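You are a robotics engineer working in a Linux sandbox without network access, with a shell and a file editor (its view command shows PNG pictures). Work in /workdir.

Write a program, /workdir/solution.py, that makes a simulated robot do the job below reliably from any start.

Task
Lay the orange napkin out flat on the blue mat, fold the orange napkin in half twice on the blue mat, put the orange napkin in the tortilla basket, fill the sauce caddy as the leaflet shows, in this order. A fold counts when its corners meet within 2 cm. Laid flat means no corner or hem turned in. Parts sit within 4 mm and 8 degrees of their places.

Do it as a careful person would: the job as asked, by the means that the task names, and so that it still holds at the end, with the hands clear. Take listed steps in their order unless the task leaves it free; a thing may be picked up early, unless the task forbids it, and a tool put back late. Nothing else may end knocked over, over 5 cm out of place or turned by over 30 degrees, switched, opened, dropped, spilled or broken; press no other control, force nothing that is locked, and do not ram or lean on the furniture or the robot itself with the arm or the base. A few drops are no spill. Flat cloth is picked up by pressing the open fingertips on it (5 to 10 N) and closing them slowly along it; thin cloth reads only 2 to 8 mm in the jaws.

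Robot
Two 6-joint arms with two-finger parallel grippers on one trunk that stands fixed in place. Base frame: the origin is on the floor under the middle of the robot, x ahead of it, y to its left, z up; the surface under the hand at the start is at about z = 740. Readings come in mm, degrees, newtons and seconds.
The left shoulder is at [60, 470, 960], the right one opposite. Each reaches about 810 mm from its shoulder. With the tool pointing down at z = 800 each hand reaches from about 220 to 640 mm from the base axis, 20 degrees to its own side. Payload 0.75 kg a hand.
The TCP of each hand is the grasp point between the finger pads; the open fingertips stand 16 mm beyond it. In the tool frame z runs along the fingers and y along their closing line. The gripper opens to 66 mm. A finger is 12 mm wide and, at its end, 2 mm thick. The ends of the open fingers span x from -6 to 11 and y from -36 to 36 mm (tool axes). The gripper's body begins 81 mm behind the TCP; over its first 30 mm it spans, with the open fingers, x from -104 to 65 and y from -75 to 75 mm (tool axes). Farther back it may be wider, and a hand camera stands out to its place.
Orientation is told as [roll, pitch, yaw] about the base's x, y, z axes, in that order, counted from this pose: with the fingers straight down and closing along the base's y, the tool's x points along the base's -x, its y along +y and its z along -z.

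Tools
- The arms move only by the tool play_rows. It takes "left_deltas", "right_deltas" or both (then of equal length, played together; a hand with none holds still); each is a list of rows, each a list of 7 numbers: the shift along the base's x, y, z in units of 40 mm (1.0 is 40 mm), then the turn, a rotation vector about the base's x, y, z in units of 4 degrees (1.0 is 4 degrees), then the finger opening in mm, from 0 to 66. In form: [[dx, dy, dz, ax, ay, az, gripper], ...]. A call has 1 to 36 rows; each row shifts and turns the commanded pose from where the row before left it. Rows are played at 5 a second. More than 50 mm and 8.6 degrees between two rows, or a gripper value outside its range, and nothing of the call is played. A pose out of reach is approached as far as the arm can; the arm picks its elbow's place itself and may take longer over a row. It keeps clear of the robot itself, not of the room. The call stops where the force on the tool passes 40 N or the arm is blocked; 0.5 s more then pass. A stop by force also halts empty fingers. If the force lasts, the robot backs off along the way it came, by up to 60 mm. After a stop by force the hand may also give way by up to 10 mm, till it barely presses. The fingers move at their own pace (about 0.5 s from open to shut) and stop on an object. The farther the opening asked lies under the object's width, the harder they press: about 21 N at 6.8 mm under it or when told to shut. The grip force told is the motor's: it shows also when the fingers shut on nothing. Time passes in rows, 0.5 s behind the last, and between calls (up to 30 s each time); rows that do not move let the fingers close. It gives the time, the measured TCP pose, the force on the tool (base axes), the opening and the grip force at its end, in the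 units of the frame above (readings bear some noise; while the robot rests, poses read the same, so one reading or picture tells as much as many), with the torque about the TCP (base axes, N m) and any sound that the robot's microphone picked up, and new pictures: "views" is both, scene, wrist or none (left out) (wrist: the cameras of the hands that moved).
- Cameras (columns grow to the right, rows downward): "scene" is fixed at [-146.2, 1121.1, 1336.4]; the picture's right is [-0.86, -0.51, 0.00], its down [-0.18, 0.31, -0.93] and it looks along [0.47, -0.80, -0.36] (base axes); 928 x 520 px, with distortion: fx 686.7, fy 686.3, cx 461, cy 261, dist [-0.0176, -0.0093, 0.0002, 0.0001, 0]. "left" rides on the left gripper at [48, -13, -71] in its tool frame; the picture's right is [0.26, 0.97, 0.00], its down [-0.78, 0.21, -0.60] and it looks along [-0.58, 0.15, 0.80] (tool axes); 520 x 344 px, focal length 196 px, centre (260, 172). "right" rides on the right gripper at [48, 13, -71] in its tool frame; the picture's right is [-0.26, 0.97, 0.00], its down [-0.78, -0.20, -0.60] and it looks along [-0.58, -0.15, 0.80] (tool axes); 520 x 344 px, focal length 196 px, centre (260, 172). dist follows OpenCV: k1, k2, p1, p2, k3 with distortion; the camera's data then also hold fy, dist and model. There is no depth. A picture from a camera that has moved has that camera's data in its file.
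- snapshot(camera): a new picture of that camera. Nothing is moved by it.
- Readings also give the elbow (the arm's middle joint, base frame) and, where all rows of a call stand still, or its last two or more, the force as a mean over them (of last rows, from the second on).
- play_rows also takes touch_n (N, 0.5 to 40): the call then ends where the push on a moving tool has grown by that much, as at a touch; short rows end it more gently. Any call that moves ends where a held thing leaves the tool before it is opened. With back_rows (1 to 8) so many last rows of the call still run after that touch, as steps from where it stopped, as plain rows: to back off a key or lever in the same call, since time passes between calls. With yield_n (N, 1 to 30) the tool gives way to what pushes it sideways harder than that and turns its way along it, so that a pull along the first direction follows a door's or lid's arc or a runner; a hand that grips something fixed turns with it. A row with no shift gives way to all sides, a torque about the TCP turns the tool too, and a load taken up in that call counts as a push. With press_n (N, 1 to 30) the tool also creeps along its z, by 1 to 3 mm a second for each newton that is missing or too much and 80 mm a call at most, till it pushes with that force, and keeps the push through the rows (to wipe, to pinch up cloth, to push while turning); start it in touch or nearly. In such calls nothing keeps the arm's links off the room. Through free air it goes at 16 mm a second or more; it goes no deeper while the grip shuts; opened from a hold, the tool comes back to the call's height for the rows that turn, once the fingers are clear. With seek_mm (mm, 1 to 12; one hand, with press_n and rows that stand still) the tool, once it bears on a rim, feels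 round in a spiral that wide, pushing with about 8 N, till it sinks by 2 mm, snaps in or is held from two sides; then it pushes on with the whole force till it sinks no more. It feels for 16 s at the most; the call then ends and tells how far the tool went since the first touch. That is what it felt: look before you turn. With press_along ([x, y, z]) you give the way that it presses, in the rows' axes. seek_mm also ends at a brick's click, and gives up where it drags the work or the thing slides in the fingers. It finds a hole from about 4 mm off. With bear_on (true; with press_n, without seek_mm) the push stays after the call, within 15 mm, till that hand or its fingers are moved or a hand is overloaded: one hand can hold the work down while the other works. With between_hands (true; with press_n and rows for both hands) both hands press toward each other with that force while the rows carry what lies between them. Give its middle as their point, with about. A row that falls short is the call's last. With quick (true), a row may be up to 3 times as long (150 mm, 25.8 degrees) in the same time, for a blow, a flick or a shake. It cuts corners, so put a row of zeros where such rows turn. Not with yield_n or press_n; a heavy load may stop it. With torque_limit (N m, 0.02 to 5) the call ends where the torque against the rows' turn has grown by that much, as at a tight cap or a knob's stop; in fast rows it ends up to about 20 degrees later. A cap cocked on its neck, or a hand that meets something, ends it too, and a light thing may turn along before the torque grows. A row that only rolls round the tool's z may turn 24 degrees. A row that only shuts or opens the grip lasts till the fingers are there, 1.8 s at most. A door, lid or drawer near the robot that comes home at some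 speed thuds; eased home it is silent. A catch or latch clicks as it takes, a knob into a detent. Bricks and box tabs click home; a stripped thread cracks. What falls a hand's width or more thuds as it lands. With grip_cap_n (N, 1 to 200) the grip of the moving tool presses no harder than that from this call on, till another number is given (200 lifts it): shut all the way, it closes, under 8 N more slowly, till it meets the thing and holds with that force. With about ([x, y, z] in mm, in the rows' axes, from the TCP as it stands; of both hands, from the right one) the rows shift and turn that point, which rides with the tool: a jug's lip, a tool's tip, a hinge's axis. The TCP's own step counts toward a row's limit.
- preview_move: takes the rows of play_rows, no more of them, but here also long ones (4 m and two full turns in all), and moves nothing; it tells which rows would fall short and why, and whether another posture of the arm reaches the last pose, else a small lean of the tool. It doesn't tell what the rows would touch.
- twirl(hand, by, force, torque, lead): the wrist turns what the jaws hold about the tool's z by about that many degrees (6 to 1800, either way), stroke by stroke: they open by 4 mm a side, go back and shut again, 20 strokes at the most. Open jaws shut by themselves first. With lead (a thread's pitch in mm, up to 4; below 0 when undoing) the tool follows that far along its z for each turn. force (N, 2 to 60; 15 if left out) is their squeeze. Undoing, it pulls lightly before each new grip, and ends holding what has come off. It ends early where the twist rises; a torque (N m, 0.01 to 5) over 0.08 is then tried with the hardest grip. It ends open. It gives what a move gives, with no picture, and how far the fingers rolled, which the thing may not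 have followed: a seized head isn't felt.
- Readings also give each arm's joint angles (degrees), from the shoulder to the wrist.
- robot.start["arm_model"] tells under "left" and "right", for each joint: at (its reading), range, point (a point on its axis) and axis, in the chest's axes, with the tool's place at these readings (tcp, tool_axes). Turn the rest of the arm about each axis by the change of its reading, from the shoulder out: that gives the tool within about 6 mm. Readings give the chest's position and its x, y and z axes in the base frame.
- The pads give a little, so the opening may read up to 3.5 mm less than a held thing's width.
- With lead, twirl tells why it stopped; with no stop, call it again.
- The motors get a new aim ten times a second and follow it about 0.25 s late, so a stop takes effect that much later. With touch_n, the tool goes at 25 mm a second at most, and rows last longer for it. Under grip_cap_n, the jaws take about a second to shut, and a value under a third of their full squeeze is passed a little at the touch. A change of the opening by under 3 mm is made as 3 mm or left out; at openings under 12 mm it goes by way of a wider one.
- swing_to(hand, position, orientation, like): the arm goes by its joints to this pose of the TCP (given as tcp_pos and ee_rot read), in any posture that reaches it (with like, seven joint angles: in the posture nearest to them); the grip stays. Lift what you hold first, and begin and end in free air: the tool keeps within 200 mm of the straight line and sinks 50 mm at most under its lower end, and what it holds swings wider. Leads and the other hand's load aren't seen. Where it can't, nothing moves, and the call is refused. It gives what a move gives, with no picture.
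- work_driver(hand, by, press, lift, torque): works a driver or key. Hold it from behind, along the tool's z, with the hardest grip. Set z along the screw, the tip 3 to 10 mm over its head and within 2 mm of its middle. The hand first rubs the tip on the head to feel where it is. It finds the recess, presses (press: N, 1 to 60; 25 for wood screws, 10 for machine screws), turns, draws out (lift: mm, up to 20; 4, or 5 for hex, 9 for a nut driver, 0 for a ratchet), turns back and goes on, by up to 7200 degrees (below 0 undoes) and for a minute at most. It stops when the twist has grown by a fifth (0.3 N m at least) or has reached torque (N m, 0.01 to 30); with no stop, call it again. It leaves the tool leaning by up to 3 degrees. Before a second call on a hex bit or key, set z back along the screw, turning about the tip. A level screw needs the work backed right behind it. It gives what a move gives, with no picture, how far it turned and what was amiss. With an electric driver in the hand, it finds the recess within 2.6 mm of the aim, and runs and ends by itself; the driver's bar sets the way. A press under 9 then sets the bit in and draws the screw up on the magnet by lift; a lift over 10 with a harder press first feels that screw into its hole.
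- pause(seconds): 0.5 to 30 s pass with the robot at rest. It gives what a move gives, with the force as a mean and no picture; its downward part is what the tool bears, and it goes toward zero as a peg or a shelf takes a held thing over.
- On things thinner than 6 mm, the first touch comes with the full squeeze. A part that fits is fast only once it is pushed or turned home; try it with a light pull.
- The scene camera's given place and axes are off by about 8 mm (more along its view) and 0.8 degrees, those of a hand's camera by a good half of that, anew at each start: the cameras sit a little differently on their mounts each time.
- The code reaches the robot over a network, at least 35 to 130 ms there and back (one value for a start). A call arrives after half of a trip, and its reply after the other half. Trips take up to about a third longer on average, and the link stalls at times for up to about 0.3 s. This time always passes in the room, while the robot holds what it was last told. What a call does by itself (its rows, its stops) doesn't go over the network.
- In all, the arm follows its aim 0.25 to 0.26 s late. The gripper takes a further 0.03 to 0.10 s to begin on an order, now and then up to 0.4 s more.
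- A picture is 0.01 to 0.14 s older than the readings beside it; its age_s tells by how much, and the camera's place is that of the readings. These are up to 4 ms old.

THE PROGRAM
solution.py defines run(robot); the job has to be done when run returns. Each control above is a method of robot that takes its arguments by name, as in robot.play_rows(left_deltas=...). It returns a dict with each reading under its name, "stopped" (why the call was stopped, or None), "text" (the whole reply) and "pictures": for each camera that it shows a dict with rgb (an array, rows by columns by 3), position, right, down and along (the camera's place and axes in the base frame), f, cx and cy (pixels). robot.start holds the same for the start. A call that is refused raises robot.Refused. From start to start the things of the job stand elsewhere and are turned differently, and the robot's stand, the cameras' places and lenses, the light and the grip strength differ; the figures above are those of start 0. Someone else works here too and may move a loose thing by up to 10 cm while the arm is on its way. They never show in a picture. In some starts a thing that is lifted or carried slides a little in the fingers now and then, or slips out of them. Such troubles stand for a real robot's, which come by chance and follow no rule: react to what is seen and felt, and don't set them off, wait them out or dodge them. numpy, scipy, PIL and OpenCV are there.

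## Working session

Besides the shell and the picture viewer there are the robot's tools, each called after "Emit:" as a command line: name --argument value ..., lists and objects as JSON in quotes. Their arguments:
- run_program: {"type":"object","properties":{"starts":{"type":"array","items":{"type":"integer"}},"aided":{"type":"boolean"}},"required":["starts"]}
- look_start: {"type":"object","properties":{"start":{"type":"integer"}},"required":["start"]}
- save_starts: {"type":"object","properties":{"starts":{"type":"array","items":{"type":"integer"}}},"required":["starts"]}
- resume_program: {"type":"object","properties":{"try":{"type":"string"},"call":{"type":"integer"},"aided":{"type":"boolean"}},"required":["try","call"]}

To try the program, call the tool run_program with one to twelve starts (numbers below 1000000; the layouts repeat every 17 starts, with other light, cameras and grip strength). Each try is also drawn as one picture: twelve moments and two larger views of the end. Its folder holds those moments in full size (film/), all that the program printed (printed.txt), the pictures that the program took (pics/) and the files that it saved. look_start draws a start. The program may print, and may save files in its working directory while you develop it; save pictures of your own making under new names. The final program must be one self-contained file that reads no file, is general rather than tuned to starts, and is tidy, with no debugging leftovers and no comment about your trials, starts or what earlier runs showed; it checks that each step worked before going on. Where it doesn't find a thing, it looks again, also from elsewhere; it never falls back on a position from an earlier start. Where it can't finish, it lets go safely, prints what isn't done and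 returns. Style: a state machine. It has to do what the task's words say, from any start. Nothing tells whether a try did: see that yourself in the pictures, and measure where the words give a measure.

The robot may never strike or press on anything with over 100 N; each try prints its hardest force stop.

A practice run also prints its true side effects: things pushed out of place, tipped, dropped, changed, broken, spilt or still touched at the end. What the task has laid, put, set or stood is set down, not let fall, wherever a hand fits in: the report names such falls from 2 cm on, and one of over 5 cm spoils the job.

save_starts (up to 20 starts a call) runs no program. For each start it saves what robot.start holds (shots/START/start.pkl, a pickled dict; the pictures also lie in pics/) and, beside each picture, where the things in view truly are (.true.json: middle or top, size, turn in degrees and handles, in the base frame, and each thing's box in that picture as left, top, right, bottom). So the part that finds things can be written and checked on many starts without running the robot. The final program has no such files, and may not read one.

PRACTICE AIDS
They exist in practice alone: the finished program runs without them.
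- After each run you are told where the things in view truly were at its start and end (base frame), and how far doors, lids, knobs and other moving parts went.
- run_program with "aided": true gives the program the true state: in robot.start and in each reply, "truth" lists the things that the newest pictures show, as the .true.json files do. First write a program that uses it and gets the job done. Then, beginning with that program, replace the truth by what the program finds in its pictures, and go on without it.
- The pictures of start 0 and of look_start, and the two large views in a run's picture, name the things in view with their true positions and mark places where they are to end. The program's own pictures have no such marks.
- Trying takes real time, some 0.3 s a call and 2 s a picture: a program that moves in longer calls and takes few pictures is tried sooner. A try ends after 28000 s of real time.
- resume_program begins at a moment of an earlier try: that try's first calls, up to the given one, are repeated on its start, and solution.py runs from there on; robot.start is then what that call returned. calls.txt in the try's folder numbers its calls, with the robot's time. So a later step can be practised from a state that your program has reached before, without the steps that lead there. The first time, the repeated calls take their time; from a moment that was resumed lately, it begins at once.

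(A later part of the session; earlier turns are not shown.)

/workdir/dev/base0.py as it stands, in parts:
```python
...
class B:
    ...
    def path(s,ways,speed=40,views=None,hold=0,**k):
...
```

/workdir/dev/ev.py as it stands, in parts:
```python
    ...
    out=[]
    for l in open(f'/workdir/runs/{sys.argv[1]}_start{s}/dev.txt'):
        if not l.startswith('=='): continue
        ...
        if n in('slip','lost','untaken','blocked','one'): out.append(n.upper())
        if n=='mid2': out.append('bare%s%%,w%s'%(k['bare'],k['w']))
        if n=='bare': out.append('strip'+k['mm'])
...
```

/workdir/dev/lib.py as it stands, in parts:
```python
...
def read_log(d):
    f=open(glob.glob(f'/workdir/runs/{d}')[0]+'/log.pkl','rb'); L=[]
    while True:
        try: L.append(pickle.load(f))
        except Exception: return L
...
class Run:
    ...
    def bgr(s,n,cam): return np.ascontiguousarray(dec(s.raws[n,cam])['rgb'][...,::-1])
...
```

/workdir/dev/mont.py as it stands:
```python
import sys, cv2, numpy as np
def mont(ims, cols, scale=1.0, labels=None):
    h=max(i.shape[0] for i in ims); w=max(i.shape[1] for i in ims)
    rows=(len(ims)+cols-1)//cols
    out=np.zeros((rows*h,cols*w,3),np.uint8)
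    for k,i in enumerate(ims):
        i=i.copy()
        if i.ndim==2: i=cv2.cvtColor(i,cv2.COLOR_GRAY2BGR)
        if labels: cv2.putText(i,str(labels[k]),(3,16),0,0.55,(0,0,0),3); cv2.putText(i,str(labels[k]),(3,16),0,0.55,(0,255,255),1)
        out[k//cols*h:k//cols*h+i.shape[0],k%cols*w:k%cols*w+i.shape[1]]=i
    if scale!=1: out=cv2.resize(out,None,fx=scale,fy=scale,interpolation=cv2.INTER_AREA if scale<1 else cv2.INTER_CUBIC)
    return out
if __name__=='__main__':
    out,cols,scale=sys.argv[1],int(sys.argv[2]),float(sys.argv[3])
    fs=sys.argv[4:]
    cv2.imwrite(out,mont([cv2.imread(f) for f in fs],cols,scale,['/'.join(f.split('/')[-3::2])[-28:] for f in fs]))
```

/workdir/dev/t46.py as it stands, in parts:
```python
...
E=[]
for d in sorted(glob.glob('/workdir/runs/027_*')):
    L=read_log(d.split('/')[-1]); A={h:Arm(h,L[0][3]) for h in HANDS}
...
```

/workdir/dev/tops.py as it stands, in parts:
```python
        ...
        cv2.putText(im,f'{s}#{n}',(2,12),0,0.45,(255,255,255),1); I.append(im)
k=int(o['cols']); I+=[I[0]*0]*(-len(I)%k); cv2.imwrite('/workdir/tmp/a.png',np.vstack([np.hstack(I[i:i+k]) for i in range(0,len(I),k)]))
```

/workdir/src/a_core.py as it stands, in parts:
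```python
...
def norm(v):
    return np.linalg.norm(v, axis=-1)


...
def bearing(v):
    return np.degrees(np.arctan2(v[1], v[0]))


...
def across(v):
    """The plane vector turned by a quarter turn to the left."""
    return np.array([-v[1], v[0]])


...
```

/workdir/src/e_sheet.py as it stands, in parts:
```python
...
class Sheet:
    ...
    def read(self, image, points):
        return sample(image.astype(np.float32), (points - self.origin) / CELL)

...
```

```bash
cd /workdir; cat dev/pin.py; grep -h '== pinch.*k=[ES]' runs/037_start5*/dev.txt | awk '{print $3,$5,$6,$9,$10}' | tr '\n' ';' | sed 's/s=//g;s/n=//g;s/op=//g;s/w=//g;s/rl=//g'
```

```text
exec(open('/workdir/dev/lib.py').read())
import collections
P=[]
for d in sorted(glob.glob(f'/workdir/runs/{sys.argv[1]}_*')):
    L=read_log(os.path.basename(d)); M=[(n,k) for n,name,k,r in L if name=='mark']
    for i,(n,k) in enumerate(M):
        if k['name']=='pinch':
            k=dict(k,num=int(d.split('start')[1]),call=n); nx=[q for m,q in M[i+1:i+4] if q['name']=='mid2']; k['behind']=nx[0]['behind'] if nx and k['_st']=='fold_twice' else None; P.append(k)
def tab(Q,*keys):
    G=collections.defaultdict(list)
    for k in Q: G[tuple(k[a] for a in keys)].append(k['_ok'])
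    print(keys,'  '.join('%s %d/%d'%(','.join(map(str,g)),sum(v),len(v)) for g,v in sorted(G.items())))
N=[k for k in P if k['k']=='N']; tab(N,'F','n')
E=[k for k in P if k['k']!='N' and k['_st'] in('spread','fold_once')]; tab(E,'n'); E0=[k for k in E if k['n']==0]
for ks in(('k',),('F',),('roll','un'),('s',),('_st',),('op',),('k','F'),('k','roll')): tab(E0,*ks)
for k in E:
    if not k['_ok']: print(k['num'],k['call'],k['s'],k['k'],k['n'],k['op'],k['roll'],k['un'],k['F'],k['w'],k['_point'].round(),k['_pose'][1][2].round(1),round(k['rl'],1),'tilt',np.degrees(np.arcsin(k['_pose'][0][2,0])).round()) if k['n']==0 else 0
print('fold2')
for k in P:
    if k['_st']=='fold_twice': print(k['num'],k['call'],k['op'],k['roll'],k['un'],k['F'],k['w'],k['behind'],k['_pose'][1][2].round(1))
l 0 38 (1.5,1.5,1.5) -1.6;r 0 38 (3.5,3.4,1.5) -0.1;l 0 38 (0.0,0.0,0.0) -0.3;r 0 38 (1.8,1.8,1.8) -2.6;l 1 44 (0.0,0.0,0.0) -0.4;l 2 50 (1.7,1.7,1.5) -0.5;l 0 38 (0.0,0.0,0.0) -1.0;r 0 38 (1.3,1.3,1.3) 0.2;l 1 44 (1.5,1.5,1.5) -0.9;l 0 38 (1.5,1.5,1.5) -1.0;r 0 38 (2.9,2.9,2.0) -0.5;l 0 38 (0.0,0.0,0.0) -2.6;r 0 38 (0.0,0.0,0.0) -2.7;l 1 44 (1.5,1.5,1.5) -2.3;r 1 44 (0.0,0.0,0.0) -2.7;r 2 50 (1.5,1.5,1.4) -2.5;l 0 38 (1.5,1.5,1.5) -2.3;r 0 38 (1.5,1.5,1.5) 0.1;l 0 38 (1.4,1.4,1.4) -0.6;r 0 38 (3.8,1.4,1.4) -0.4;l 0 38 (0.0,0.0,0.0) -0.7;r 0 38 (7.6,7.6,7.6) 0.5;l 1 44 (0.0,0.0,0.0) -0.9;l 2 50 (0.0,0.0,0.0) -1.1;l 0 38 (0.8,0.8,0.8) -0.8;r 0 38 (8.2,8.2,8.1) 0.5;l 0 38 (4.2,4.0,1.6) -0.6;r 0 38 (4.4,4.0,0.4) -1.2;r 1 44 (1.6,1.6,1.6) -0.9;l 0 59 (3.3,3.2,2.8) 5.1;l 0 38 (1.6,1.6,1.6) -1.3;r 0 38 (4.1,4.3,0.0) -0.9;r 1 44 (4.3,4.3,1.4) -0.9;l 0 38 (1.6,1.6,1.6) -2.3;r 0 38 (7.3,7.3,0.0) -0.5;r 1 44 (1.6,1.6,1.6) -0.5;l 0 38 (1.6,1.6,1.6) -1.7;r 0 38 (1.4,1.4,1.4) -2.6;l 0 38 (1.4,1.4,1.4) -2.7;r 0 38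 (1.9,1.9,1.9) -2.3;l 0 38 (2.7,2.7,2.4) 0.2;r 0 38 (1.6,1.6,1.6) -0.9;l 0 38 (2.7,2.7,2.4) -2.4;r 0 38 (1.4,1.4,1.4) -2.3;l 0 38 (18.9,2.1,2.1) 0.6;r 0 38 (19.3,2.2,2.2) -1.3;l 0 38 (0.0,0.0,0.0) -3.2;r 0 38 (1.6,1.6,1.5) -0.3;l 1 44 (0.0,0.0,0.0) -2.5;l 2 50 (0.0,0.0,0.0) -2.3;l 0 38 (1.2,1.2,1.2) -2.3;r 0 38 (3.9,3.9,1.3) -0.2;l 0 38 (1.3,1.3,1.3) -0.8;r 0 38 (1.3,1.3,1.3) -0.4;l 0 38 (1.6,1.6,1.6) -0.5;r 0 38 (7.2,7.2,2.0) -0.7;l 0 38 (0.0,0.0,0.0) -1.9;r 0 38 (0.8,0.8,0.8) -0.9;l 1 44 (0.8,0.8,0.4) -2.1;l 2 50 (1.6,1.6,1.6) -1.7;l 0 38 (1.6,1.6,1.6) -1.0;r 0 38 (6.4,6.4,2.4) -0.8;l 0 38 (0.0,0.0,0.0) -0.5;r 0 38 (7.2,7.2,1.6) -0.3;l 1 44 (6.8,1.6,1.6) -1.1;l 0 59 (2.8,2.8,2.8) 5.3;l 0 38 (1.5,1.5,1.5) 0.0;r 0 38 (2.2,2.2,2.2) -2.5;l 0 38 (0.0,0.0,0.0) -0.9;r 0 38 (4.2,4.1,0.0) -1.1;l 1 44 (2.5,2.5,1.5) -1.1;r 1 44 (0.0,0.0,0.0) -0.7;r 2 50 (0.0,0.0,0.0) -0.9;l 0 38 (7.3,1.4,1.4) -0.9;r 0 38 (0.0,0.0,0.0) -1.0;r 1 44 (0.0,0.0,0.0) -1.0;r 2 50 (0.0,0.0,0.0) -0.8;l 0 38 (6.3,6.3,2.1) -0.6;r 0 38 (0.6,0.6,0.6) -2.8;l 0 38 (1.7,1.7,1.7) -0.8;r 0 38 (1.5,1.5,1.5) -0.8;l 0 38 (5.2,5.0,0.8) -0.7;r 0 38 (1.5,1.5,1.5) -2.8;l 0 38 (6.9,6.9,1.5) -0.7;r 0 38 (0.0,0.0,0.0) -2.6;r 1 44 (44.0,0.0,0.0) 4.3;r 2 50 (50.0,0.0,0.0) 4.7;
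```

```bash
cd /workdir; cat > dev/t50.py <<'EOF'
import re,glob,numpy as np
for f in sorted(glob.glob('/workdir/runs/027_start*/dev.txt')+glob.glob('/workdir/runs/037_start*/dev.txt')):
    held=set(); lastC=None; out=[]; kind=''
    for l in open(f):
        m=re.search(r'C ?(\[\[.*?\]\]) (?:P\S+ o)?([\d.]+)',l)
        if m: lastC=np.array(eval(m.group(1)),float); o=float(m.group(2))
        if l.startswith('== two'):
            a=[np.array(eval(x)) for x in re.findall(r'[ab]=(\[.*?\])',l)]; prev=set(held)
            now=[int(np.linalg.norm(lastC[:,:2]-p,axis=1).argmin()) for p in a if np.linalg.norm(lastC[:,:2]-p,axis=1).min()<45]; held|=set(now); kind='E' if 'edge=True' in l else 'N'
        if l.startswith('== look st=spread') and o>0.88 and kind:
            s=[]
            for i in range(4):
                d=np.linalg.norm(lastC[i,:2]-lastC[(i+2)%4,:2]); a=np.linalg.norm(lastC[i,:2]-lastC[(i+1)%4,:2]); b=np.linalg.norm(lastC[i,:2]-lastC[i-1,:2])
                s.append((('H' if i in now else 'p' if i in prev else '-'),int(lastC[i,2]-742)))
            D=sorted(np.linalg.norm(lastC[i,:2]-lastC[i-1,:2]).round().astype(int).item() for i in range(4))
            out.append(kind+' '+' '.join('%s%d'%x for x in sorted(s,reverse=True))+' '+str(D).replace(' ',''))
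    print(f.split('/')[3][:3],f.split('start')[1][:2],' | '.join(out))
EOF
python3 dev/t50.py
```

```text
027 34 E H14 H1 -1 -1 [232,273,288,290] | E p1 p1 H11 H7 [285,286,287,290]
027 35 E p15 H6 H2 -2 [262,274,285,289] | E p6 p2 H18 H2 [262,269,280,289] | E p6 p2 H15 H8 [263,271,274,277] | E p10 p1 H7 H4 [288,289,289,292] | E p9 p1 H13 H7 [286,286,286,287] | E p9 p1 H15 H7 [281,285,289,290] | E p9 p1 H11 H7 [280,282,284,286] | E p9 p1 H15 H7 [279,283,287,289] | E p1 p1 H3 H1 [289,290,292,294]
027 36 
027 40 E H1 H1 -1 -1 [255,258,276,287]
027 41 
027 44 
027 45 E H7 H1 -2 -1 [288,289,293,297]
027 46 E p5 p1 H3 H1 [289,289,292,294] | E p5 p4 H7 H1 [285,291,294,296]
027 47 E H16 H1 -2 -1 [275,288,292,297]
027 48 E p1 H3 -1 -1 [288,288,291,296] | E p10 H3 H1 -12 [275,282,289,290]
027 49 
027 50 E p7 p5 H4 H2 [284,287,288,294]
037 51 E p1 p1 H5 H1 [283,283,294,295] | E p8 p3 H4 H1 [283,289,291,291]
037 52 E p6 p4 H9 H1 [286,292,294,295]
037 53 E H9 H8 -14 -1 [277,282,284,292] | E H16 H12 -8 -3 [265,280,290,293]
037 54 E p9 p6 H11 H1 [287,288,288,290]
037 55 E p17 p7 H10 H1 [273,287,290,292]
037 56 E p1 p0 H14 H12 [240,277,280,281]
```

```bash
cd /workdir; cat dev/lib.py | head -70; awk '/to=fold_twice/{f=1} f{print} /to=check_halved/{if(f) exit}' runs/037_start54/dev.txt | cut -c1-200 | sed 's/ C \[\[.*//'
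```

```text
import glob, pickle, json, sys, os
for _f in sorted(glob.glob('/workdir/src/[a-y]_*.py')): exec(compile(open(_f).read(),_f,'exec'))
sys.path.insert(0,'/workdir/dev')
from mont import mont
np.set_printoptions(precision=1,suppress=True,linewidth=200)
def start_of(s): return pickle.load(open(f'/workdir/shots/{s}/start.pkl','rb'))
def truth(s):
    T={}
    for c in ['scene','left','right']:
        for t in json.load(open(f'/workdir/shots/{s%17}/pics/000_{c}.true.json'))['things']:
            T[t['name']+('T' if 'top' in t else '')]=t
    return T
def read_log(d):
    f=open(glob.glob(f'/workdir/runs/{d}')[0]+'/log.pkl','rb'); L=[]
    while True:
        try: L.append(pickle.load(f))
        except Exception: return L
def dec(p): return dict(p,rgb=np.ascontiguousarray(cv2.imdecode(np.frombuffer(p['rgb'],np.uint8),1)[...,::-1]))
class Run:
    "replays a log: views[(call,cam)], marks"
    def __init__(s,d):
        s.dir=glob.glob(f'/workdir/runs/{d}')[0]; s.L=read_log(d); s.num=int(s.dir.split('start')[1].split('_')[0]); s.marks=[(n,k) for n,name,k,r in s.L if name=='mark']
        cal=[k for n,k in s.marks if '_arms' in k]
        st=s.L[0][3]
        if 'arm_model' not in st: st=start_of(s.num%17)
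        s.arms={h:Arm(h,st) for h in HANDS}
        if cal:
            for h in HANDS: s.arms[h].errors=cal[-1]['_arms'][h]
            s.mat=cal[-1]['mat']
        s.raws={}; s.corners={}; s.replies={}; s.poses={}; c=None
        for n,name,k,r in s.L:
            if name=='mark': continue
            s.replies[n]=r
            if 'left_tcp_pos' in r:
                for a in s.arms.values(): a.note(r)
            s.poses[n]={h:a.pose() for h,a in s.arms.items()}
            for t in r.get('truth') or []:
                if 'napkin' in t['name']: c=np.array(t['own_corners'])
            s.corners[n]=c
            for cam,p in r['pictures'].items(): s.raws[n,cam]=s.arms[cam].raw(p) if cam in HANDS else p
    def view(s,n,cam):
        p=dec(s.raws[n,cam])
        return s.arms[cam].view(p) if cam in HANDS else View(p,np.c_[p['right'],p['down'],p['along']],p['position'])
    def bgr(s,n,cam): return np.ascontiguousarray(dec(s.raws[n,cam])['rgb'][...,::-1])
    def at(s,name): return [n for n,k in s.marks if k['name']==name]
def topview(v,x0=200,x1=720,y0=-320,y1=280,res=1.5,z=744):
    X,Y=np.meshgrid(np.arange(x1,x0,-res),np.arange(y1,y0,-res),indexing='ij')
    px=v.project(np.stack([X,Y,np.full_like(X,z)],-1)).astype(np.float32)
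    im=cv2.remap(np.ascontiguousarray(v.rgb[...,::-1]),px[...,0],px[...,1],cv2.INTER_LINEAR)
    return im,(lambda p:(int(round((y1-p[1])/res)),int(round((x1-p[0])/res))))
def draw_sheet(sh,views,corners=None,res=1.4,half=250,extra=None):
    c=sh.origin+ (sh.mask.shape[0]-1)*CELL/2
    acc=0;W=0
    X,Y=np.meshgrid(np.arange(c[0]+half,c[0]-half,-res),np.arange(c[1]+half,c[1]-half,-res),indexing='ij'); G=np.stack([X,Y,X*0+743.5],-1)
    for v in views:
        px=v.project(G); w=v.sees(px)*(norm(v.project(G+[1,0,0])-px)*norm(v.project(G+[0,1,0])-px))**4; px=px.astype(np.float32)
        acc=acc+w[...,None]*cv2.remap(np.ascontiguousarray(v.rgb[...,::-1]),px[...,0],px[...,1],cv2.INTER_LINEAR); W=W+w
    im=(acc/(W[...,None]+1e-15)).astype(np.uint8); f=lambda p:(int(round((c[1]+half-p[1])/res)),int(round((c[0]+half-p[0])/res)))
    if sh.area:
        for p,h in zip(sh.outline,sh.hem): cv2.circle(im,f(p),1 if h else 0,(0,255,0) if h else (0,0,0),-1)
        for i in sh.tips: cv2.circle(im,f(sh.outline[i]),2,(255,255,0),-1)
    if corners is not None:
        for p in corners: cv2.circle(im,f(p),4,(0,0,255),1)
    for p in (extra if extra is not None else []): cv2.drawMarker(im,f(p),(255,0,255),cv2.MARKER_CROSS,12,2)
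    return im
== state to=fold_twice n=188 t=363.6 
189 play_ w6 t 368.5   l [296 -32 774] [  0 -29  -1] F[0 3 1] w43.9
   miss {'l': [-4.3, -0.5, -2.7]}
190 play_ w6 t 373.1   r [434 -37 772] [ 0  2 -4] F[-1 -2  0] w43.9
191 snaps w1 t None {'camera': 'left'} 
== aim s=l off=-3.0 deep=-4.0 
192 snaps w1 t None {'camera': 'right'} 
== aim s=r off=-3.5 deep=0.0 
193 play_ w3 t 374.3   l [297 -35 766] [ -1 -29  -1] F[-1  6  1] w43.9 r [438 -40 765] [ 1  2 -4] F[0 1 1] w43.9
194 play_ w6 t 375.8 {'press_n': 6.0, 'press_along': [0, 0, -1]}  l [296 -37 761] [ -1 -29   0] F[-5 11 12] w44.9 r [438 -40 759] [ 1  2 -4] F[-7 -7 11] w44.2
== landed l=[0.8,0.9] r=[-0.9,-0.2] 
195 play_ w14 t 379.4 {'press_n': 8.0, 'press_along': [0, 0, -1]}  l [298 -35 761] [  0 -29   0] F[-5 12  9] w0.0 r [442 -38 759] [ 2  2 -4] F[-2 -2 10] w8.4
196 snaps w2 t None {'camera': 'left'} 
197 snaps w1 t None {'camera': 'right'} 
== tuck  
198 play_ w6 t 381.0   l [298 -34 781] [  0 -29  -1] F[ 1 -2 -2] w0.0 r [443 -36 776] [ 2  2 -4] F[ 0  0 -3] w8.1
   miss {'l': [-0.3, 1.3, 6.2]}
== pinch s=l k=N n=0 op=44 roll=0 F=8.0 w=(0.0,0.0,0.0) rl=0.1 
== pinch s=r k=N n=0 op=44 roll=0 F=8.0 w=(8.4,8.4,8.1) rl=1.0 
199 play_ w4 t 382.0   l [303 -34 779] [ -1 -28   0] F[-2  6  1] w50.2
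200 play_ w4 t 383.2   l [300 -34 766] [  0 -29   0] F[ 1 -2  2] w50.2
201 play_ w6 t 384.8 {'press_n': 6.0, 'press_along': [0, 0, -1]}  l [298 -35 761] [  0 -29  -1] F[-3  6 11] w51.0
== landed l=[-1.3,1.8] 
202 play_ w13 t 388.4 {'press_n': 8.0, 'press_along': [0, 0, -1]}  l [297 -36 761] [  0 -29  -1] F[-3  6  9] w0.0
203 snaps w1 t None {'camera': 'left'} 
== tuck  
204 play_ w5 t 389.8   l [296 -36 779] [  0 -29  -1] F[ 2 -5 -2] w0.0
== pinch s=l k=N n=1 op=50 roll=0 F=8.0 w=(0.0,0.0,0.0) rl=0.0 
205 play_ w5 t 391.3   l [304 -33 780] [  0 -28  -1] F[ 1  2 -3] w56.1
206 play_ w4 t 392.5   l [301 -34 763] [  0 -28  -1] F[0 2 2] w56.1
207 play_ w6 t 394.1 {'press_n': 6.0, 'press_along': [0, 0, -1]}  l [301 -36 762] [  0 -29  -1] F[-3  7 11] w56.9
== landed l=[-0.3,2.0] 
208 play_ w13 t 397.7 {'press_n': 8.0, 'press_along': [0, 0, -1]}  l [301 -36 761] [  0 -29  -1] F[-3  9 11] w0.0
209 snaps w1 t None {'camera': 'left'} 
== tuck  
210 play_ w4 t 399.1   l [301 -38 782] [  0 -30  -1] F[ 1 -3 -3] w0.0
   miss {'l': [0.4, -1.9, 7.1]}
== pinch s=l k=N n=2 op=56 roll=0 F=8.0 w=(0.0,0.0,0.0) rl=0.0 
211 play_ w4 t 400.3   l [304 -37 766] [ -1 -30  -1] F[0 0 1] w0.0 r [436 -42 762] [ 2  1 -4] F[6 6 0] w8.2
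212 play_ w10 t 402.7 {'press_n': 3, 'press_along': [0, 0, -1]}  l [304 -38 762] [ -1 -30  -1] F[-1  2  5] w30.0 r [438 -39 760] [ 3  0 -4] F[-2 -4  6] w30.1
213 play_ w5 t 404.1   l [304 -38 808] [ -1 -30  -1] F[ 0  0 -3] w30.3 r [436 -38 793] [ 3  1 -4] F[ 0  0 -2] w30.1
   miss {'r': [-2.4, 0.3, -11.7]}
== state to=check_halved n=213 t=404.1 
```

```bash
cd /workdir; cat > dev/hp.py <<'EOF'
"hand pictures: hp.py PREFIX 54#191l 54#196l ... [crop=x0,y0,x1,y1] [z=scale] [cols=3]"
exec(open('/workdir/dev/lib.py').read())
o=dict(crop=(130,60,430,300),z=1.3,cols=3); o.update({a.split('=')[0]:eval(a.split('=')[1]) for a in sys.argv[2:] if '=' in a}); R={}; I=[]
for a in sys.argv[2:]:
    if '=' in a: continue
    s,ns=a.split('#'); r=R.get(s) or Run(f'{sys.argv[1]}_start{s}'); R[s]=r
    for n in ns.split(','):
        cam={'l':'left','r':'right','s':'scene'}[n[-1]]; im=r.bgr(int(n[:-1]),cam)
        if cam=='right': im=im[:,::-1]
        x0,y0,x1,y1=o['crop']; im=im[y0:y1,x0:x1]
        if cam=='right': im=im[:,::-1]
        im=cv2.resize(im,None,fx=o['z'],fy=o['z'],interpolation=cv2.INTER_CUBIC); cv2.putText(im,f'{s}#{n}',(2,12),0,0.45,(0,0,0),3); cv2.putText(im,f'{s}#{n}',(2,12),0,0.45,(255,255,255),1); I.append(im)
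k=o['cols']; I+=[I[0]*0]*(-len(I)%k); cv2.imwrite('/workdir/tmp/a.png',np.vstack([np.hstack(I[i:i+k]) for i in range(0,len(I),k)]))
EOF
grep -n 'snaps\|tuck' runs/037_start52/dev.txt | sed -n '/21[6-9] snaps/,$p' | cut -c1-60 | head -12; python3 dev/hp.py 037 54#191l,196l,197r,203l,209l,192r crop=100,40,440,300 z=1.15
```

```text
328:218 snaps w1 t None {'camera': 'left'}  C [[318,90,742],
329:219 snaps w1 t None {'camera': 'right'}  C [[318,90,742]
337:225 snaps w1 t None {'camera': 'left'}  C [[318,90,742],
338:226 snaps w1 t None {'camera': 'right'}  C [[318,90,742]
339:== tuck  
351:234 snaps w1 t None {'camera': 'left'}  C [[299,80,743],
352:== tuck  
357:237 snaps w1 t None {'camera': 'left'}  C [[296,76,743],
365:241 snaps w1 t None {'camera': 'left'}  C [[297,-104,749
366:242 snaps w1 t None {'camera': 'right'}  C [[297,-104,74
371:244 snaps w1 t None {'camera': 'left'}  C [[297,-104,749
381:251 snaps w1 t None {'camera': 'left'}  C [[297,-105,747
```

View /workdir/tmp/a.png

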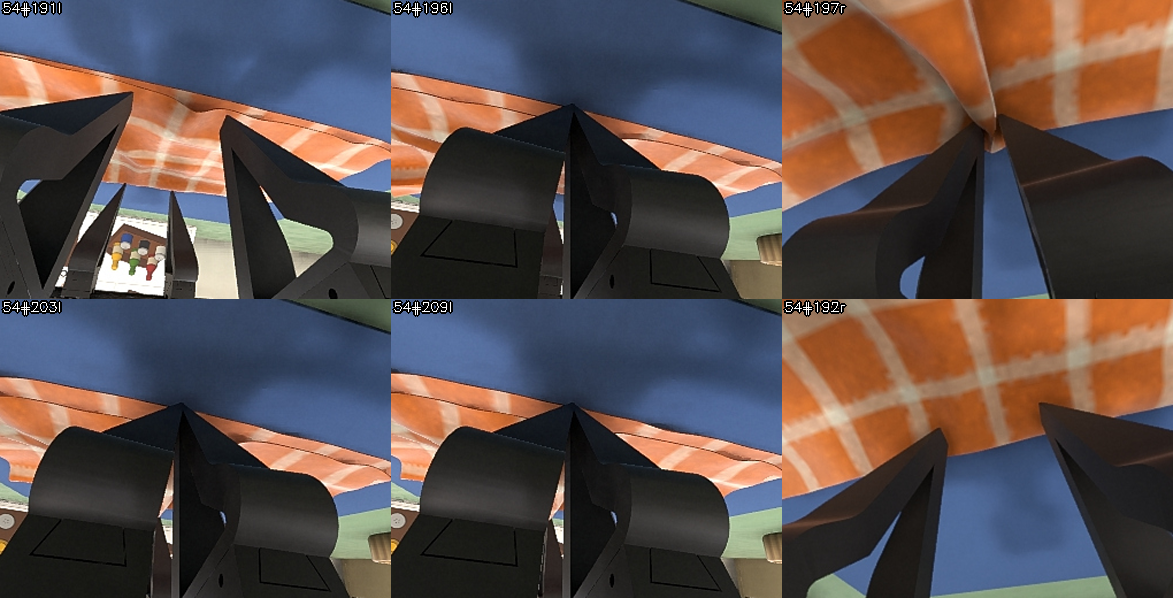

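```bash
cd /workdir; cat > dev/t51.py <<'EOF'
exec(open('/workdir/dev/lib.py').read())
import collections
G=collections.defaultdict(list); F=[]
for d in sorted(glob.glob('/workdir/runs/027_*')+glob.glob('/workdir/runs/037_*')):
    L=read_log(os.path.basename(d)); c=None; hist={}
    for n,name,k,r in L:
        if name!='mark':
            for t in r.get('truth') or []:
                if 'napkin' in t['name']: c=np.array(t['own_corners'])
            hist[n]=c
        elif k['name']=='look': c0=c; area=k['area']
        elif k['name']=='pinch' and k['k']!='N' and k['_st'] in('spread','fold_once') and k['n']==0:
            i=norm(c0[:,:2]-k['_point']).argmin(); iw=k['_inward']; rel=c0[i,:2]-k['_pose'][1][:2]
            tilt=np.degrees(np.arcsin(k['_pose'][0][2,0]))
            G[d[14:17],k['_st'],k['k'],k['op'],k['roll'],k.get('un',1.2),k['F']].append(k['_ok'])
            if d[14:17]=='037': F.append((k['_ok'],d[-2:],n,k['s'],round(area),k['_point'].round().tolist(),'in %.0f al %.0f z %.0f'%(rel@iw,abs(rel@across(iw)),c0[i,2]-742),'tilt %.0f'%tilt,'iw %.0f'%bearing(iw),'tipz %.0f'%(k['_pose'][1][2]-742)))
print(' '.join('%s:%d/%d'%(','.join(map(str,g))[1:].replace('spread','s').replace('fold_once','f'),sum(v),len(v)) for g,v in sorted(G.items())))
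for f in sorted(F): print(*f) if not f[0] or f[4]>78 else 0
EOF
python3 dev/t51.py; grep -n 'CREEP =' old27/*
```

```text
27,f,E,36,4,0.0,7.0:2/2 27,f,E,36,5,1.2,4.5:2/2 27,f,E,43,4,0.0,4.5:2/2 27,f,E,43,8,1.0,4.5:2/2 27,f,S,43,4,0.0,4.5:5/6 27,f,S,43,8,1.0,4.5:1/2 27,s,E,38,4,0.0,4.5:4/4 27,s,E,38,4,0.0,7.0:4/4 27,s,E,38,5,1.2,4.5:1/2 27,s,E,38,5,1.2,7.0:6/6 27,s,E,38,8,1.0,4.5:1/2 27,s,E,38,8,1.0,7.0:4/4 27,s,E,45,4,0.0,4.5:6/8 27,s,E,45,4,0.0,7.0:4/4 27,s,E,45,5,1.2,7.0:10/10 27,s,E,45,8,1.0,4.5:4/8 27,s,E,45,8,1.0,7.0:4/4 27,s,S,38,4,0.0,4.5:2/4 27,s,S,38,5,1.2,4.5:2/2 27,s,S,38,5,1.2,7.0:2/2 27,s,S,38,8,1.0,4.5:3/6 27,s,S,38,8,1.0,7.0:4/4 27,s,S,45,4,0.0,7.0:4/4 27,s,S,45,5,1.2,4.5:4/4 27,s,S,45,8,1.0,7.0:1/2 37,s,E,38,5,1.2,8.0:47/62
False 51 70 l 66 [532.0, 91.0] in -10 al 2 z 1 tilt -7 iw -83 tipz 3
False 51 91 l 87 [288.0, 78.0] in -12 al 11 z 1 tilt -0 iw 9 tipz 2
False 51 156 l 56 [562.0, 111.0] in 17 al 11 z 20 tilt -25 iw -179 tipz 5
False 51 156 r 56 [565.0, -144.0] in 19 al 15 z 12 tilt -19 iw -179 tipz 3
False 52 122 l 32 [400.0, -8.0] in -9 al 18 z 1 tilt -7 iw 39 tipz 3
False 52 173 r 84 [301.0, -172.0] in -6 al 11 z 6 tilt -6 iw -0 tipz 3
False 53 68 r 59 [350.0, -122.0] in -3 al 11 z 2 tilt -18 iw 7 tipz 5
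False 53 89 r 83 [552.0, -118.0] in -8 al 9 z 4 tilt -7 iw 91 tipz 3
False 54 87 l 64 [304.0, -98.0] in 2 al 18 z 2 tilt -25 iw 77 tipz 3
False 55 80 l 41 [345.0, -36.0] in -9 al 14 z 1 tilt -7 iw 61 tipz 3
False 55 117 l 81 [352.0, 143.0] in -7 al 8 z 6 tilt 0 iw -11 tipz 2
False 56 101 l 85 [299.0, 84.0] in -4 al 13 z 1 tilt -0 iw 4 tipz 2
False 56 101 r 85 [320.0, -173.0] in -4 al 11 z 1 tilt 0 iw 4 tipz 2
False 56 119 r 84 [320.0, -177.0] in -7 al 10 z 1 tilt 0 iw 5 tipz 1
False 56 210 r 77 [233.0, 99.0] in -4 al 7 z 2 tilt -19 iw -90 tipz 24
True 51 91 r 87 [333.0, -191.0] in -16 al 9 z 5 tilt 6 iw 9 tipz 3
True 51 233 l 81 [339.0, 104.0] in -7 al 2 z 9 tilt -1 iw 2 tipz 2
True 51 233 r 81 [354.0, -164.0] in -20 al 10 z 1 tilt 0 iw 2 tipz 2
True 52 173 l 84 [303.0, 75.0] in 0 al 3 z 23 tilt 0 iw -0 tipz 1
True 53 89 l 83 [286.0, -126.0] in 1 al 19 z 10 tilt -32 iw 91 tipz 6
True 54 139 l 80 [329.0, 114.0] in -10 al 11 z 4 tilt -0 iw 1 tipz 1
True 54 139 r 80 [339.0, -147.0] in -11 al 11 z 1 tilt 0 iw 1 tipz 1
True 55 117 r 81 [300.0, -107.0] in -9 al 20 z 1 tilt -0 iw -11 tipz 2
True 56 119 l 84 [299.0, 84.0] in -8 al 13 z 1 tilt -0 iw 5 tipz 3
True 56 135 l 85 [564.0, 96.0] in 9 al 4 z 12 tilt -13 iw -89 tipz 5
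True 56 135 r 85 [304.0, 90.0] in -2 al 14 z 4 tilt -25 iw -89 tipz 4
True 56 194 l 90 [546.0, 126.0] in 4 al 6 z 14 tilt -1 iw -90 tipz 3
True 56 194 r 90 [285.0, 124.0] in -0 al 13 z 1 tilt -31 iw -90 tipz 4
old27/f_cloth.py:5:CREEP = 3.0          # a hand slides so far outward as it starts to press
```

```bash
cd /workdir; for a in 56:96:108 56:116:126 51:88:96; do IFS=: read s a b <<< "$a"; awk -v a=$a -v b=$b '$1+0>=a && $1+0<=b' runs/037_start$s/dev.txt | sed "s/{'press_n': \([0-9.]*\).*\]}/P\1/; s/play_ w[0-9]* //" | cut -c1-220; echo; done
```

```text
96 t 195.1   l [294  79 774] [  5   0 -85] F[ 0 -1  2] w37.7 r [ 315 -173  776] [-4 -1 93] F[1 0 2] w37.9 C [[315,-188,743],[295,99,743],[570,86,755],[590,-147,744]] 0.86 
97 t 196.4   l [296  80 762] [  6   0 -85] F[ 0 -1  1] w37.7 r [ 315 -177  762] [-4  0 92] F[-1 -2  1] w37.9 C [[315,-188,743],[295,99,743],[570,86,755],[590,-147,744]] 0.86 
98 t 200.6 P8.0  l [299  81 758] [  0   0 -85] F[-4  7 10] w0.0 r [ 318 -176  760] [ 2  0 92] F[-5 -4  8] w4.2 C [[315,-188,742],[294,99,742],[570,86,755],[590,-147,744]] 0.86 
99 t 201.8 P7.0  l [299  81 758] [  0   0 -85] F[-4  6  8] w0.0 r [ 318 -176  760] [ 2  0 92] F[-5 -4  8] w4.2 C [[315,-187,742],[294,99,742],[570,86,755],[590,-147,744]] 0.86 
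100 t 203.0 P3  l [299  81 758] [  0   0 -85] F[-3  4  4] w0.0 r [ 317 -176  760] [ 2  0 92] F[-2 -1  4] w4.1 C [[315,-188,742],[294,99,742],[570,86,755],[590,-147,744]] 0.86 
101 t 204.2  stopped in row 3 (right hand): the held thing left the tool; the commanded pose is now the measured one l [300  81 772] [ -1   0 -85] F[-1  0 -3] w0.0 r [ 319 -176  773] [ 2  0 91] F[-1  0 -2] w0.0 C [[314,-
102 t 205.4   l [301  76 785] [  6  -1 -86] F[ 3 -3 -2] w43.7 r [ 322 -171  784] [-4 -1 92] F[ 4  4 -2] w43.7 C [[314,-188,743],[294,99,743],[570,86,755],[590,-147,744]] 0.86 
103 t 206.9   l [298  81 763] [  5   0 -85] F[-1  0  2] w43.7 r [ 320 -176  764] [-5 -1 92] F[1 0 1] w43.7 C [[314,-188,743],[294,99,743],[570,86,755],[590,-147,744]] 0.86 
104 t 210.5 P8.0  l [300  81 760] [ -1   0 -85] F[-5  7 13] w2.5 r [ 320 -176  759] [ 2  0 91] F[-8 -7 16] w0.0 C [[313,-189,742],[296,99,742],[570,86,755],[590,-147,744]] 0.86 
105 t 212.0   l [302  81 777] [ -1   0 -85] F[-1  1 -2] w1.5 r [ 319 -176  774] [ 2  0 92] F[ 0  1 -3] w0.0 C [[313,-189,743],[301,98,754],[570,86,755],[590,-147,744]] 0.85 
106 t 213.0   r [ 322 -175  778] [-4  0 92] F[ 4  3 -2] w49.7 C [[313,-189,743],[301,97,754],[570,86,755],[590,-147,744]] 0.85 
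107 t 214.3   r [ 321 -175  763] [-4 -1 92] F[1 0 2] w49.7 C [[313,-189,743],[301,97,754],[570,86,755],[590,-147,744]] 0.85 
108 t 217.9 P8.0  r [ 321 -175  759] [ 2  0 92] F[-8 -8 16] w0.0 C [[313,-189,742],[302,95,754],[570,86,755],[590,-147,744]] 0.85 

116 t 232.9 P8.0  l [298  80 759] [ -1   0 -85] F[-4  6 10] w7.3 r [ 318 -178  759] [ 2  0 92] F[-3 -4 10] w0.0 C [[313,-189,742],[294,97,745],[570,86,755],[590,-147,744]] 0.86 
117 t 234.2 P7.0  l [298  80 759] [ -1   0 -85] F[-4  5  8] w7.1 r [ 318 -178  759] [ 2  0 92] F[-2 -3  6] w0.0 C [[313,-189,742],[294,97,745],[570,86,755],[590,-147,744]] 0.86 
118 t 235.9 P3  l [301  80 760] [  0   0 -85] F[0 0 3] w1.4 r [ 318 -178  759] [ 2  0 92] F[-2 -2  4] w0.0 C [[313,-189,742],[299,99,752],[570,85,754],[590,-147,744]] 0.86 
119 t 237.4   l [302  80 776] [ -1   0 -85] F[ 0 -1 -3] w1.4 r [ 319 -177  774] [ 2  0 92] F[ 0  0 -3] w0.0 C [[313,-189,743],[301,98,768],[570,85,754],[590,-147,744]] 0.86 
120 t 238.5   r [ 318 -178  778] [-4  0 92] F[ 3  3 -3] w43.8 C [[313,-189,743],[301,98,769],[570,85,754],[590,-147,744]] 0.86 
121 t 239.8   r [ 319 -179  764] [-4  0 92] F[0 0 2] w43.8 C [[313,-189,743],[302,98,769],[570,85,754],[590,-147,744]] 0.85 
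122 t 243.4 P8.0  r [ 319 -179  760] [ 2  0 93] F[-7 -7 14] w0.0 C [[313,-189,742],[302,97,770],[570,85,754],[590,-147,744]] 0.85 
123 t 244.7   r [ 320 -177  774] [ 2 -1 93] F[ 1  0 -3] w0.0 C [[313,-189,743],[302,97,770],[570,85,754],[590,-147,744]] 0.85 
124 t 245.8   r [ 321 -179  777] [-4  0 92] F[ 3  2 -2] w50.1 C [[313,-189,743],[303,97,770],[570,85,754],[590,-147,744]] 0.85 
125 t 247.0   r [ 322 -179  763] [-4  0 92] F[1 0 2] w50.1 C [[313,-189,743],[303,97,771],[570,85,754],[590,-147,744]] 0.85 
126 t 250.7 P8.0  r [ 322 -178  759] [ 2 -1 93] F[-7 -7 17] w0.0 C [[313,-189,742],[303,97,771],[570,85,754],[590,-147,744]] 0.85 

88 t 162.1   l [281  78 775] [  5   1 -80] F[1 0 1] w37.7 r [ 320 -202  775] [-2  7 97] F[0 0 2] w37.8 C [[321,-202,747],[525,-157,745],[524,127,749],[274,89,743]] 0.87 
89 t 163.1   l [280  79 763] [  5   1 -80] F[-1  0  1] w37.7 r [ 323 -202  761] [-2  7 97] F[-2 -3  1] w37.8 C [[321,-202,747],[525,-157,745],[524,127,749],[274,89,743]] 0.87 
90 t 166.7 P8.0  l [282  79 759] [ -1   1 -80] F[-4  8 12] w0.0 r [ 327 -198  761] [ 3  7 98] F[-2 -2 11] w1.3 C [[328,-199,753],[524,-157,745],[523,127,748],[273,90,742]] 0.87 
91 t 168.2   l [283  78 776] [ -1   1 -80] F[ 0  0 -2] w0.0 r [ 328 -197  774] [ 3  7 98] F[ 0  1 -4] w1.3 C [[329,-199,767],[524,-157,745],[523,127,748],[273,90,743]] 0.86 
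92 t 169.2   l [282  79 778] [  5   1 -80] F[ 2 -4 -2] w43.5 C [[329,-199,767],[524,-157,745],[523,127,748],[273,90,743]] 0.86 
93 t 170.4   l [284  81 762] [  5   1 -80] F[-1  0  2] w43.5 C [[329,-199,767],[524,-157,745],[523,127,748],[273,90,743]] 0.86 
94 t 174.2 P8.0  l [286  79 760] [ -1   1 -80] F[-3  6 10] w1.5 C [[329,-198,768],[524,-157,745],[520,129,746],[284,83,744]] 0.85 
95 t 175.6   l [287  77 777] [ -1   0 -80] F[-1  0 -2] w1.5 C [[330,-198,768],[524,-157,745],[519,129,746],[285,80,761]] 0.86 
96 t 177.0   l [288  78 874] [  0   1 -79] F[ 1  1 -3] w1.5 r [ 326 -196  873] [ 4  0 99] F[-1  1 -3] w1.3 C [[328,-199,865],[486,-168,744],[486,117,747],[285,81,858]] 0.72 
```

```bash
cd /workdir; cat > dev/t52.py <<'EOF'
exec(open('/workdir/dev/lib.py').read())
import collections
R=[]
for d in sorted(glob.glob('/workdir/runs/027_*')+glob.glob('/workdir/runs/037_*')):
    L=read_log(os.path.basename(d)); c=None; hist={}; calls={}
    for n,name,k,r in L:
        if name!='mark':
            for t in r.get('truth') or []:
                if 'napkin' in t['name']: c=np.array(t['own_corners'])
            hist[n]=c; calls[n]=(k,r)
        elif k['name']=='look': c0=c; area=k['area']
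        elif k['name']=='pinch' and k['k']!='N' and k['_st'] in('spread','fold_once') and k['n']==0:
            i=norm(c0[:,:2]-k['_point']).argmin(); iw=k['_inward']; rel=c0[i,:2]-k['_pose'][1][:2]
            if norm(rel)>32: continue
            m=max(j for j in range(n) if j in calls and len(calls[j][0].get('left_deltas',[]))==15 and 'press_n' in calls[j][0]); side={'l':'left','r':'right'}[k['s']]
            R.append(dict(b=d[14:17],ok=k['_ok'],k=k['k'],F=k['F'],flat=bool(c0[i,2]<746),rel=rel@iw,Fz=calls[m][1][side+'_force'][2],dt=calls[m][1]['t']-calls[m-1][1]['t'],un=k.get('un',1.2),roll=k['roll'],op=k['op'],moved=(hist[m][i,:2]-hist[m-1][i,:2])@iw,up=hist[m][i,2]-742))
G=collections.defaultdict(list)
for r in R: G[r['b'],r['F'],r['flat'],r['k'],r['un']>0].append(r)
for g,v in sorted(G.items()): print(g,'%d/%d'%(sum(r['ok'] for r in v),len(v)),'rel %.0f Fz %.0f dt %.1f'%tuple(np.mean([[r['rel'],r['Fz'],r['dt']] for r in v],0)),' '.join('%s%d,%d'%('' if r['ok'] else 'X',r['moved'],r['up']) for r in v))
EOF
python3 dev/t52.py
```

```text
('027', 4.5, False, 'E', False) 8/9 rel -6 Fz 7 dt 3.6 8,0 8,14 3,0 3,13 -4,18 X-11,9 8,14 -8,14 9,41
('027', 4.5, False, 'E', True) 7/8 rel -8 Fz 7 dt 3.7 6,15 5,12 X2,2 1,0 3,10 1,10 3,9 -2,10
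('027', 4.5, False, 'S', False) 2/2 rel -20 Fz 8 dt 3.6 29,4 15,10
('027', 4.5, False, 'S', True) 4/5 rel -16 Fz 6 dt 3.4 X19,3 19,11 14,8 0,1 18,2
('027', 4.5, True, 'E', False) 3/4 rel -7 Fz 8 dt 3.6 4,3 X2,0 10,0 12,10
('027', 4.5, True, 'E', True) 3/7 rel -3 Fz 6 dt 3.6 X3,0 X1,0 -4,0 X0,1 3,8 2,9 X0,0
('027', 4.5, True, 'S', False) 5/7 rel -19 Fz 7 dt 3.6 19,6 17,1 X10,0 19,0 21,11 25,7 X19,10
('027', 4.5, True, 'S', True) 6/8 rel -19 Fz 5 dt 3.5 X12,0 19,11 17,4 7,1 21,12 X2,1 13,2 16,8
('027', 7.0, False, 'E', False) 5/5 rel -2 Fz 9 dt 3.7 -7,12 10,11 -8,12 2,10 4,8
('027', 7.0, False, 'E', True) 15/15 rel -3 Fz 6 dt 3.5 7,8 10,9 -2,0 2,15 0,1 0,10 9,10 10,11 -3,2 0,3 11,0 0,8 0,8 2,12 0,10
('027', 7.0, False, 'S', False) 2/2 rel -18 Fz 6 dt 3.6 16,13 19,7
('027', 7.0, False, 'S', True) 4/4 rel -17 Fz 4 dt 3.1 0,9 0,5 15,12 14,10
('027', 7.0, True, 'E', False) 4/4 rel -4 Fz 9 dt 3.7 10,1 -12,0 2,0 -4,0
('027', 7.0, True, 'E', True) 8/8 rel -8 Fz 7 dt 3.5 0,1 -1,1 -1,1 3,3 4,0 1,2 11,8 0,1
('027', 7.0, True, 'S', False) 1/1 rel -23 Fz 8 dt 3.6 21,27
('027', 7.0, True, 'S', True) 1/2 rel -18 Fz 7 dt 3.0 X23,2 0,4
('037', 8.0, False, 'E', True) 20/25 rel -2 Fz 9 dt 3.7 7,11 X-15,10 X-7,7 5,12 0,12 -3,18 -3,7 3,19 -1,30 X4,8 7,9 X0,1 -3,11 -6,8 0,14 6,11 6,10 17,10 -3,30 0,1 X13,1 14,9 -2,0 3,5 2,11
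('037', 8.0, True, 'E', True) 20/30 rel -6 Fz 9 dt 3.7 -1,0 X0,1 X0,0 0,0 4,1 2,0 8,0 X2,0 X2,3 1,10 2,1 -3,0 -3,1 X-1,8 6,12 10,7 1,1 X-6,0 2,1 0,11 6,12 X0,0 X0,0 0,3 X0,0 4,0 2,0 2,1 1,2 X0,2
```

```bash
cd /workdir; sed -i "s/if n=='mid2': out.append('bare%s%%,w%s'%(k\['bare'\],k\['w'\]))/if n=='mid2': out.append('bare%s,w%s'%(k.get('bare'),k['w']))/" dev/ev.py; python3 dev/ev.py 027 34 35 45 46 47 48 50 | grep -A3 'fold_once' | grep 'fold_once\|fold_twice' | cut -c1-170; sed -n '/def fold_once/,/def fold_twice/p' old27/g_napkin.py; sed -n '/def turn_over\|def page/,/^    def [a-z]*_once/p' old27/g_napkin.py | head -40
```

```text
  fold_once#122 lS- rS+ lS+ [132:47 h9] 
  fold_twice#135 lS+ bareNone,w1.7 [146:46 h11] N[-0,10] [156:46 h10] 
  fold_twice#159 lS+ bareNone,w2.0 [168:26 q28] N[-6,-11] [178:27 q22] 
  fold_once#277 lE+ rE+ [287:49 h7] 
  fold_twice#290 lS+ bareNone,w1.4 [298:48 h9] 
  fold_twice#301 lS+ bareNone,w1.9 [312:25 q37] N[4,-23] [323:27 q27] N[0,-10] [334:28 q33] [337:28] hem148 lE+ rE- rE- rE- UNTAKEN
  fold_once#136 lE+ rE+ [146:48 h21] 
  fold_twice#149 lS+ bareNone,w1.7 [160:48 h13] 
  fold_twice#163 lS+ bareNone,w1.7 [175:32 q249] [178:32] hem48 lN+ rN+ T257 sh [195:54] ONE lN+ [209:34] hem118 lN+ rN+ T262 sh [226:29] hem106 lE+ rE+ T174 [240:72] hem
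  fold_once#259 lS+ rS+ [266:47 h13] 
  fold_twice#269 lS+ bareNone,w2.0 [277:25 q17] N[-4,-18] [288:26 q17]
  fold_once#251 lE+ rE+ [261:48 h18] 
  fold_twice#264 lS+ bareNone,w1.6 [272:25 q18] N[-9,-10] [282:26 q17] 
  fold_once#90 lE+ rE+ [97:48 h7] 
  fold_twice#100 lS+ bareNone,w1.6 [108:48 h21] 
  fold_twice#111 lS+ bareNone,w1.6 [119:48 h22] 
  fold_twice#122 lS+ bareNone,w1.9 [130:48 h22] 
  fold_once#305 lS+ rS+ [312:47 h8] N[-5,-2][-7,1] [323:46 h6] 
  fold_twice#326 lS+ bareNone,w2.4 [334:24 q21]
  fold_once#120 lS- rS+ lS- lS+ [141:51 h32] N[-17,0][-6,-5] [151:50 h12] 
  fold_twice#154 lS+ bareNone,w1.6 [162:25 q44] N[-10,0] [172:25 q38] N[-10,1] [182:26 q45] N[4,-16] [193:26 q29] N[2,-23] [203:27 q34] N[-1,-14] [213:27 q48] [216:28] ON
    def fold_once(self, flat):
        """Both hands bring the far hem onto the near one."""
        away, rightward = flat.axes
        near, far = (dict(zip(HANDS, corners)) for corners in (flat.corners[:2], flat.corners[:1:-1]))
        grabs = {side: Grab.at_edge(far[side] + 13 * arm.sign * rightward, -away, 25)
                 for side, arm in self.rig.arms.items()}
        stances, ways = self.pinch(grabs), {}
        if not stances:
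            return False
        for side, tip in self.hands.tips().items():
            start = tip[:2]
            end = near[side] + (start - far[side]) @ rightward * rightward + (grabs[side].opening - 16) * away
            ways[side] = [pose(at(start + share * (end - start), MAT_Z + height), tool(stances[side][1]), pace=pace)
                          for share, height, pace in ((0.08, 26, 14), (0.3, 78, 28), (0.58, 92, 28),
                                                      (0.85, 55, 28), (1, DROP_HEIGHT, 15))]
        return self.lay_down(ways)

    def fold_twice(self, halved):
```

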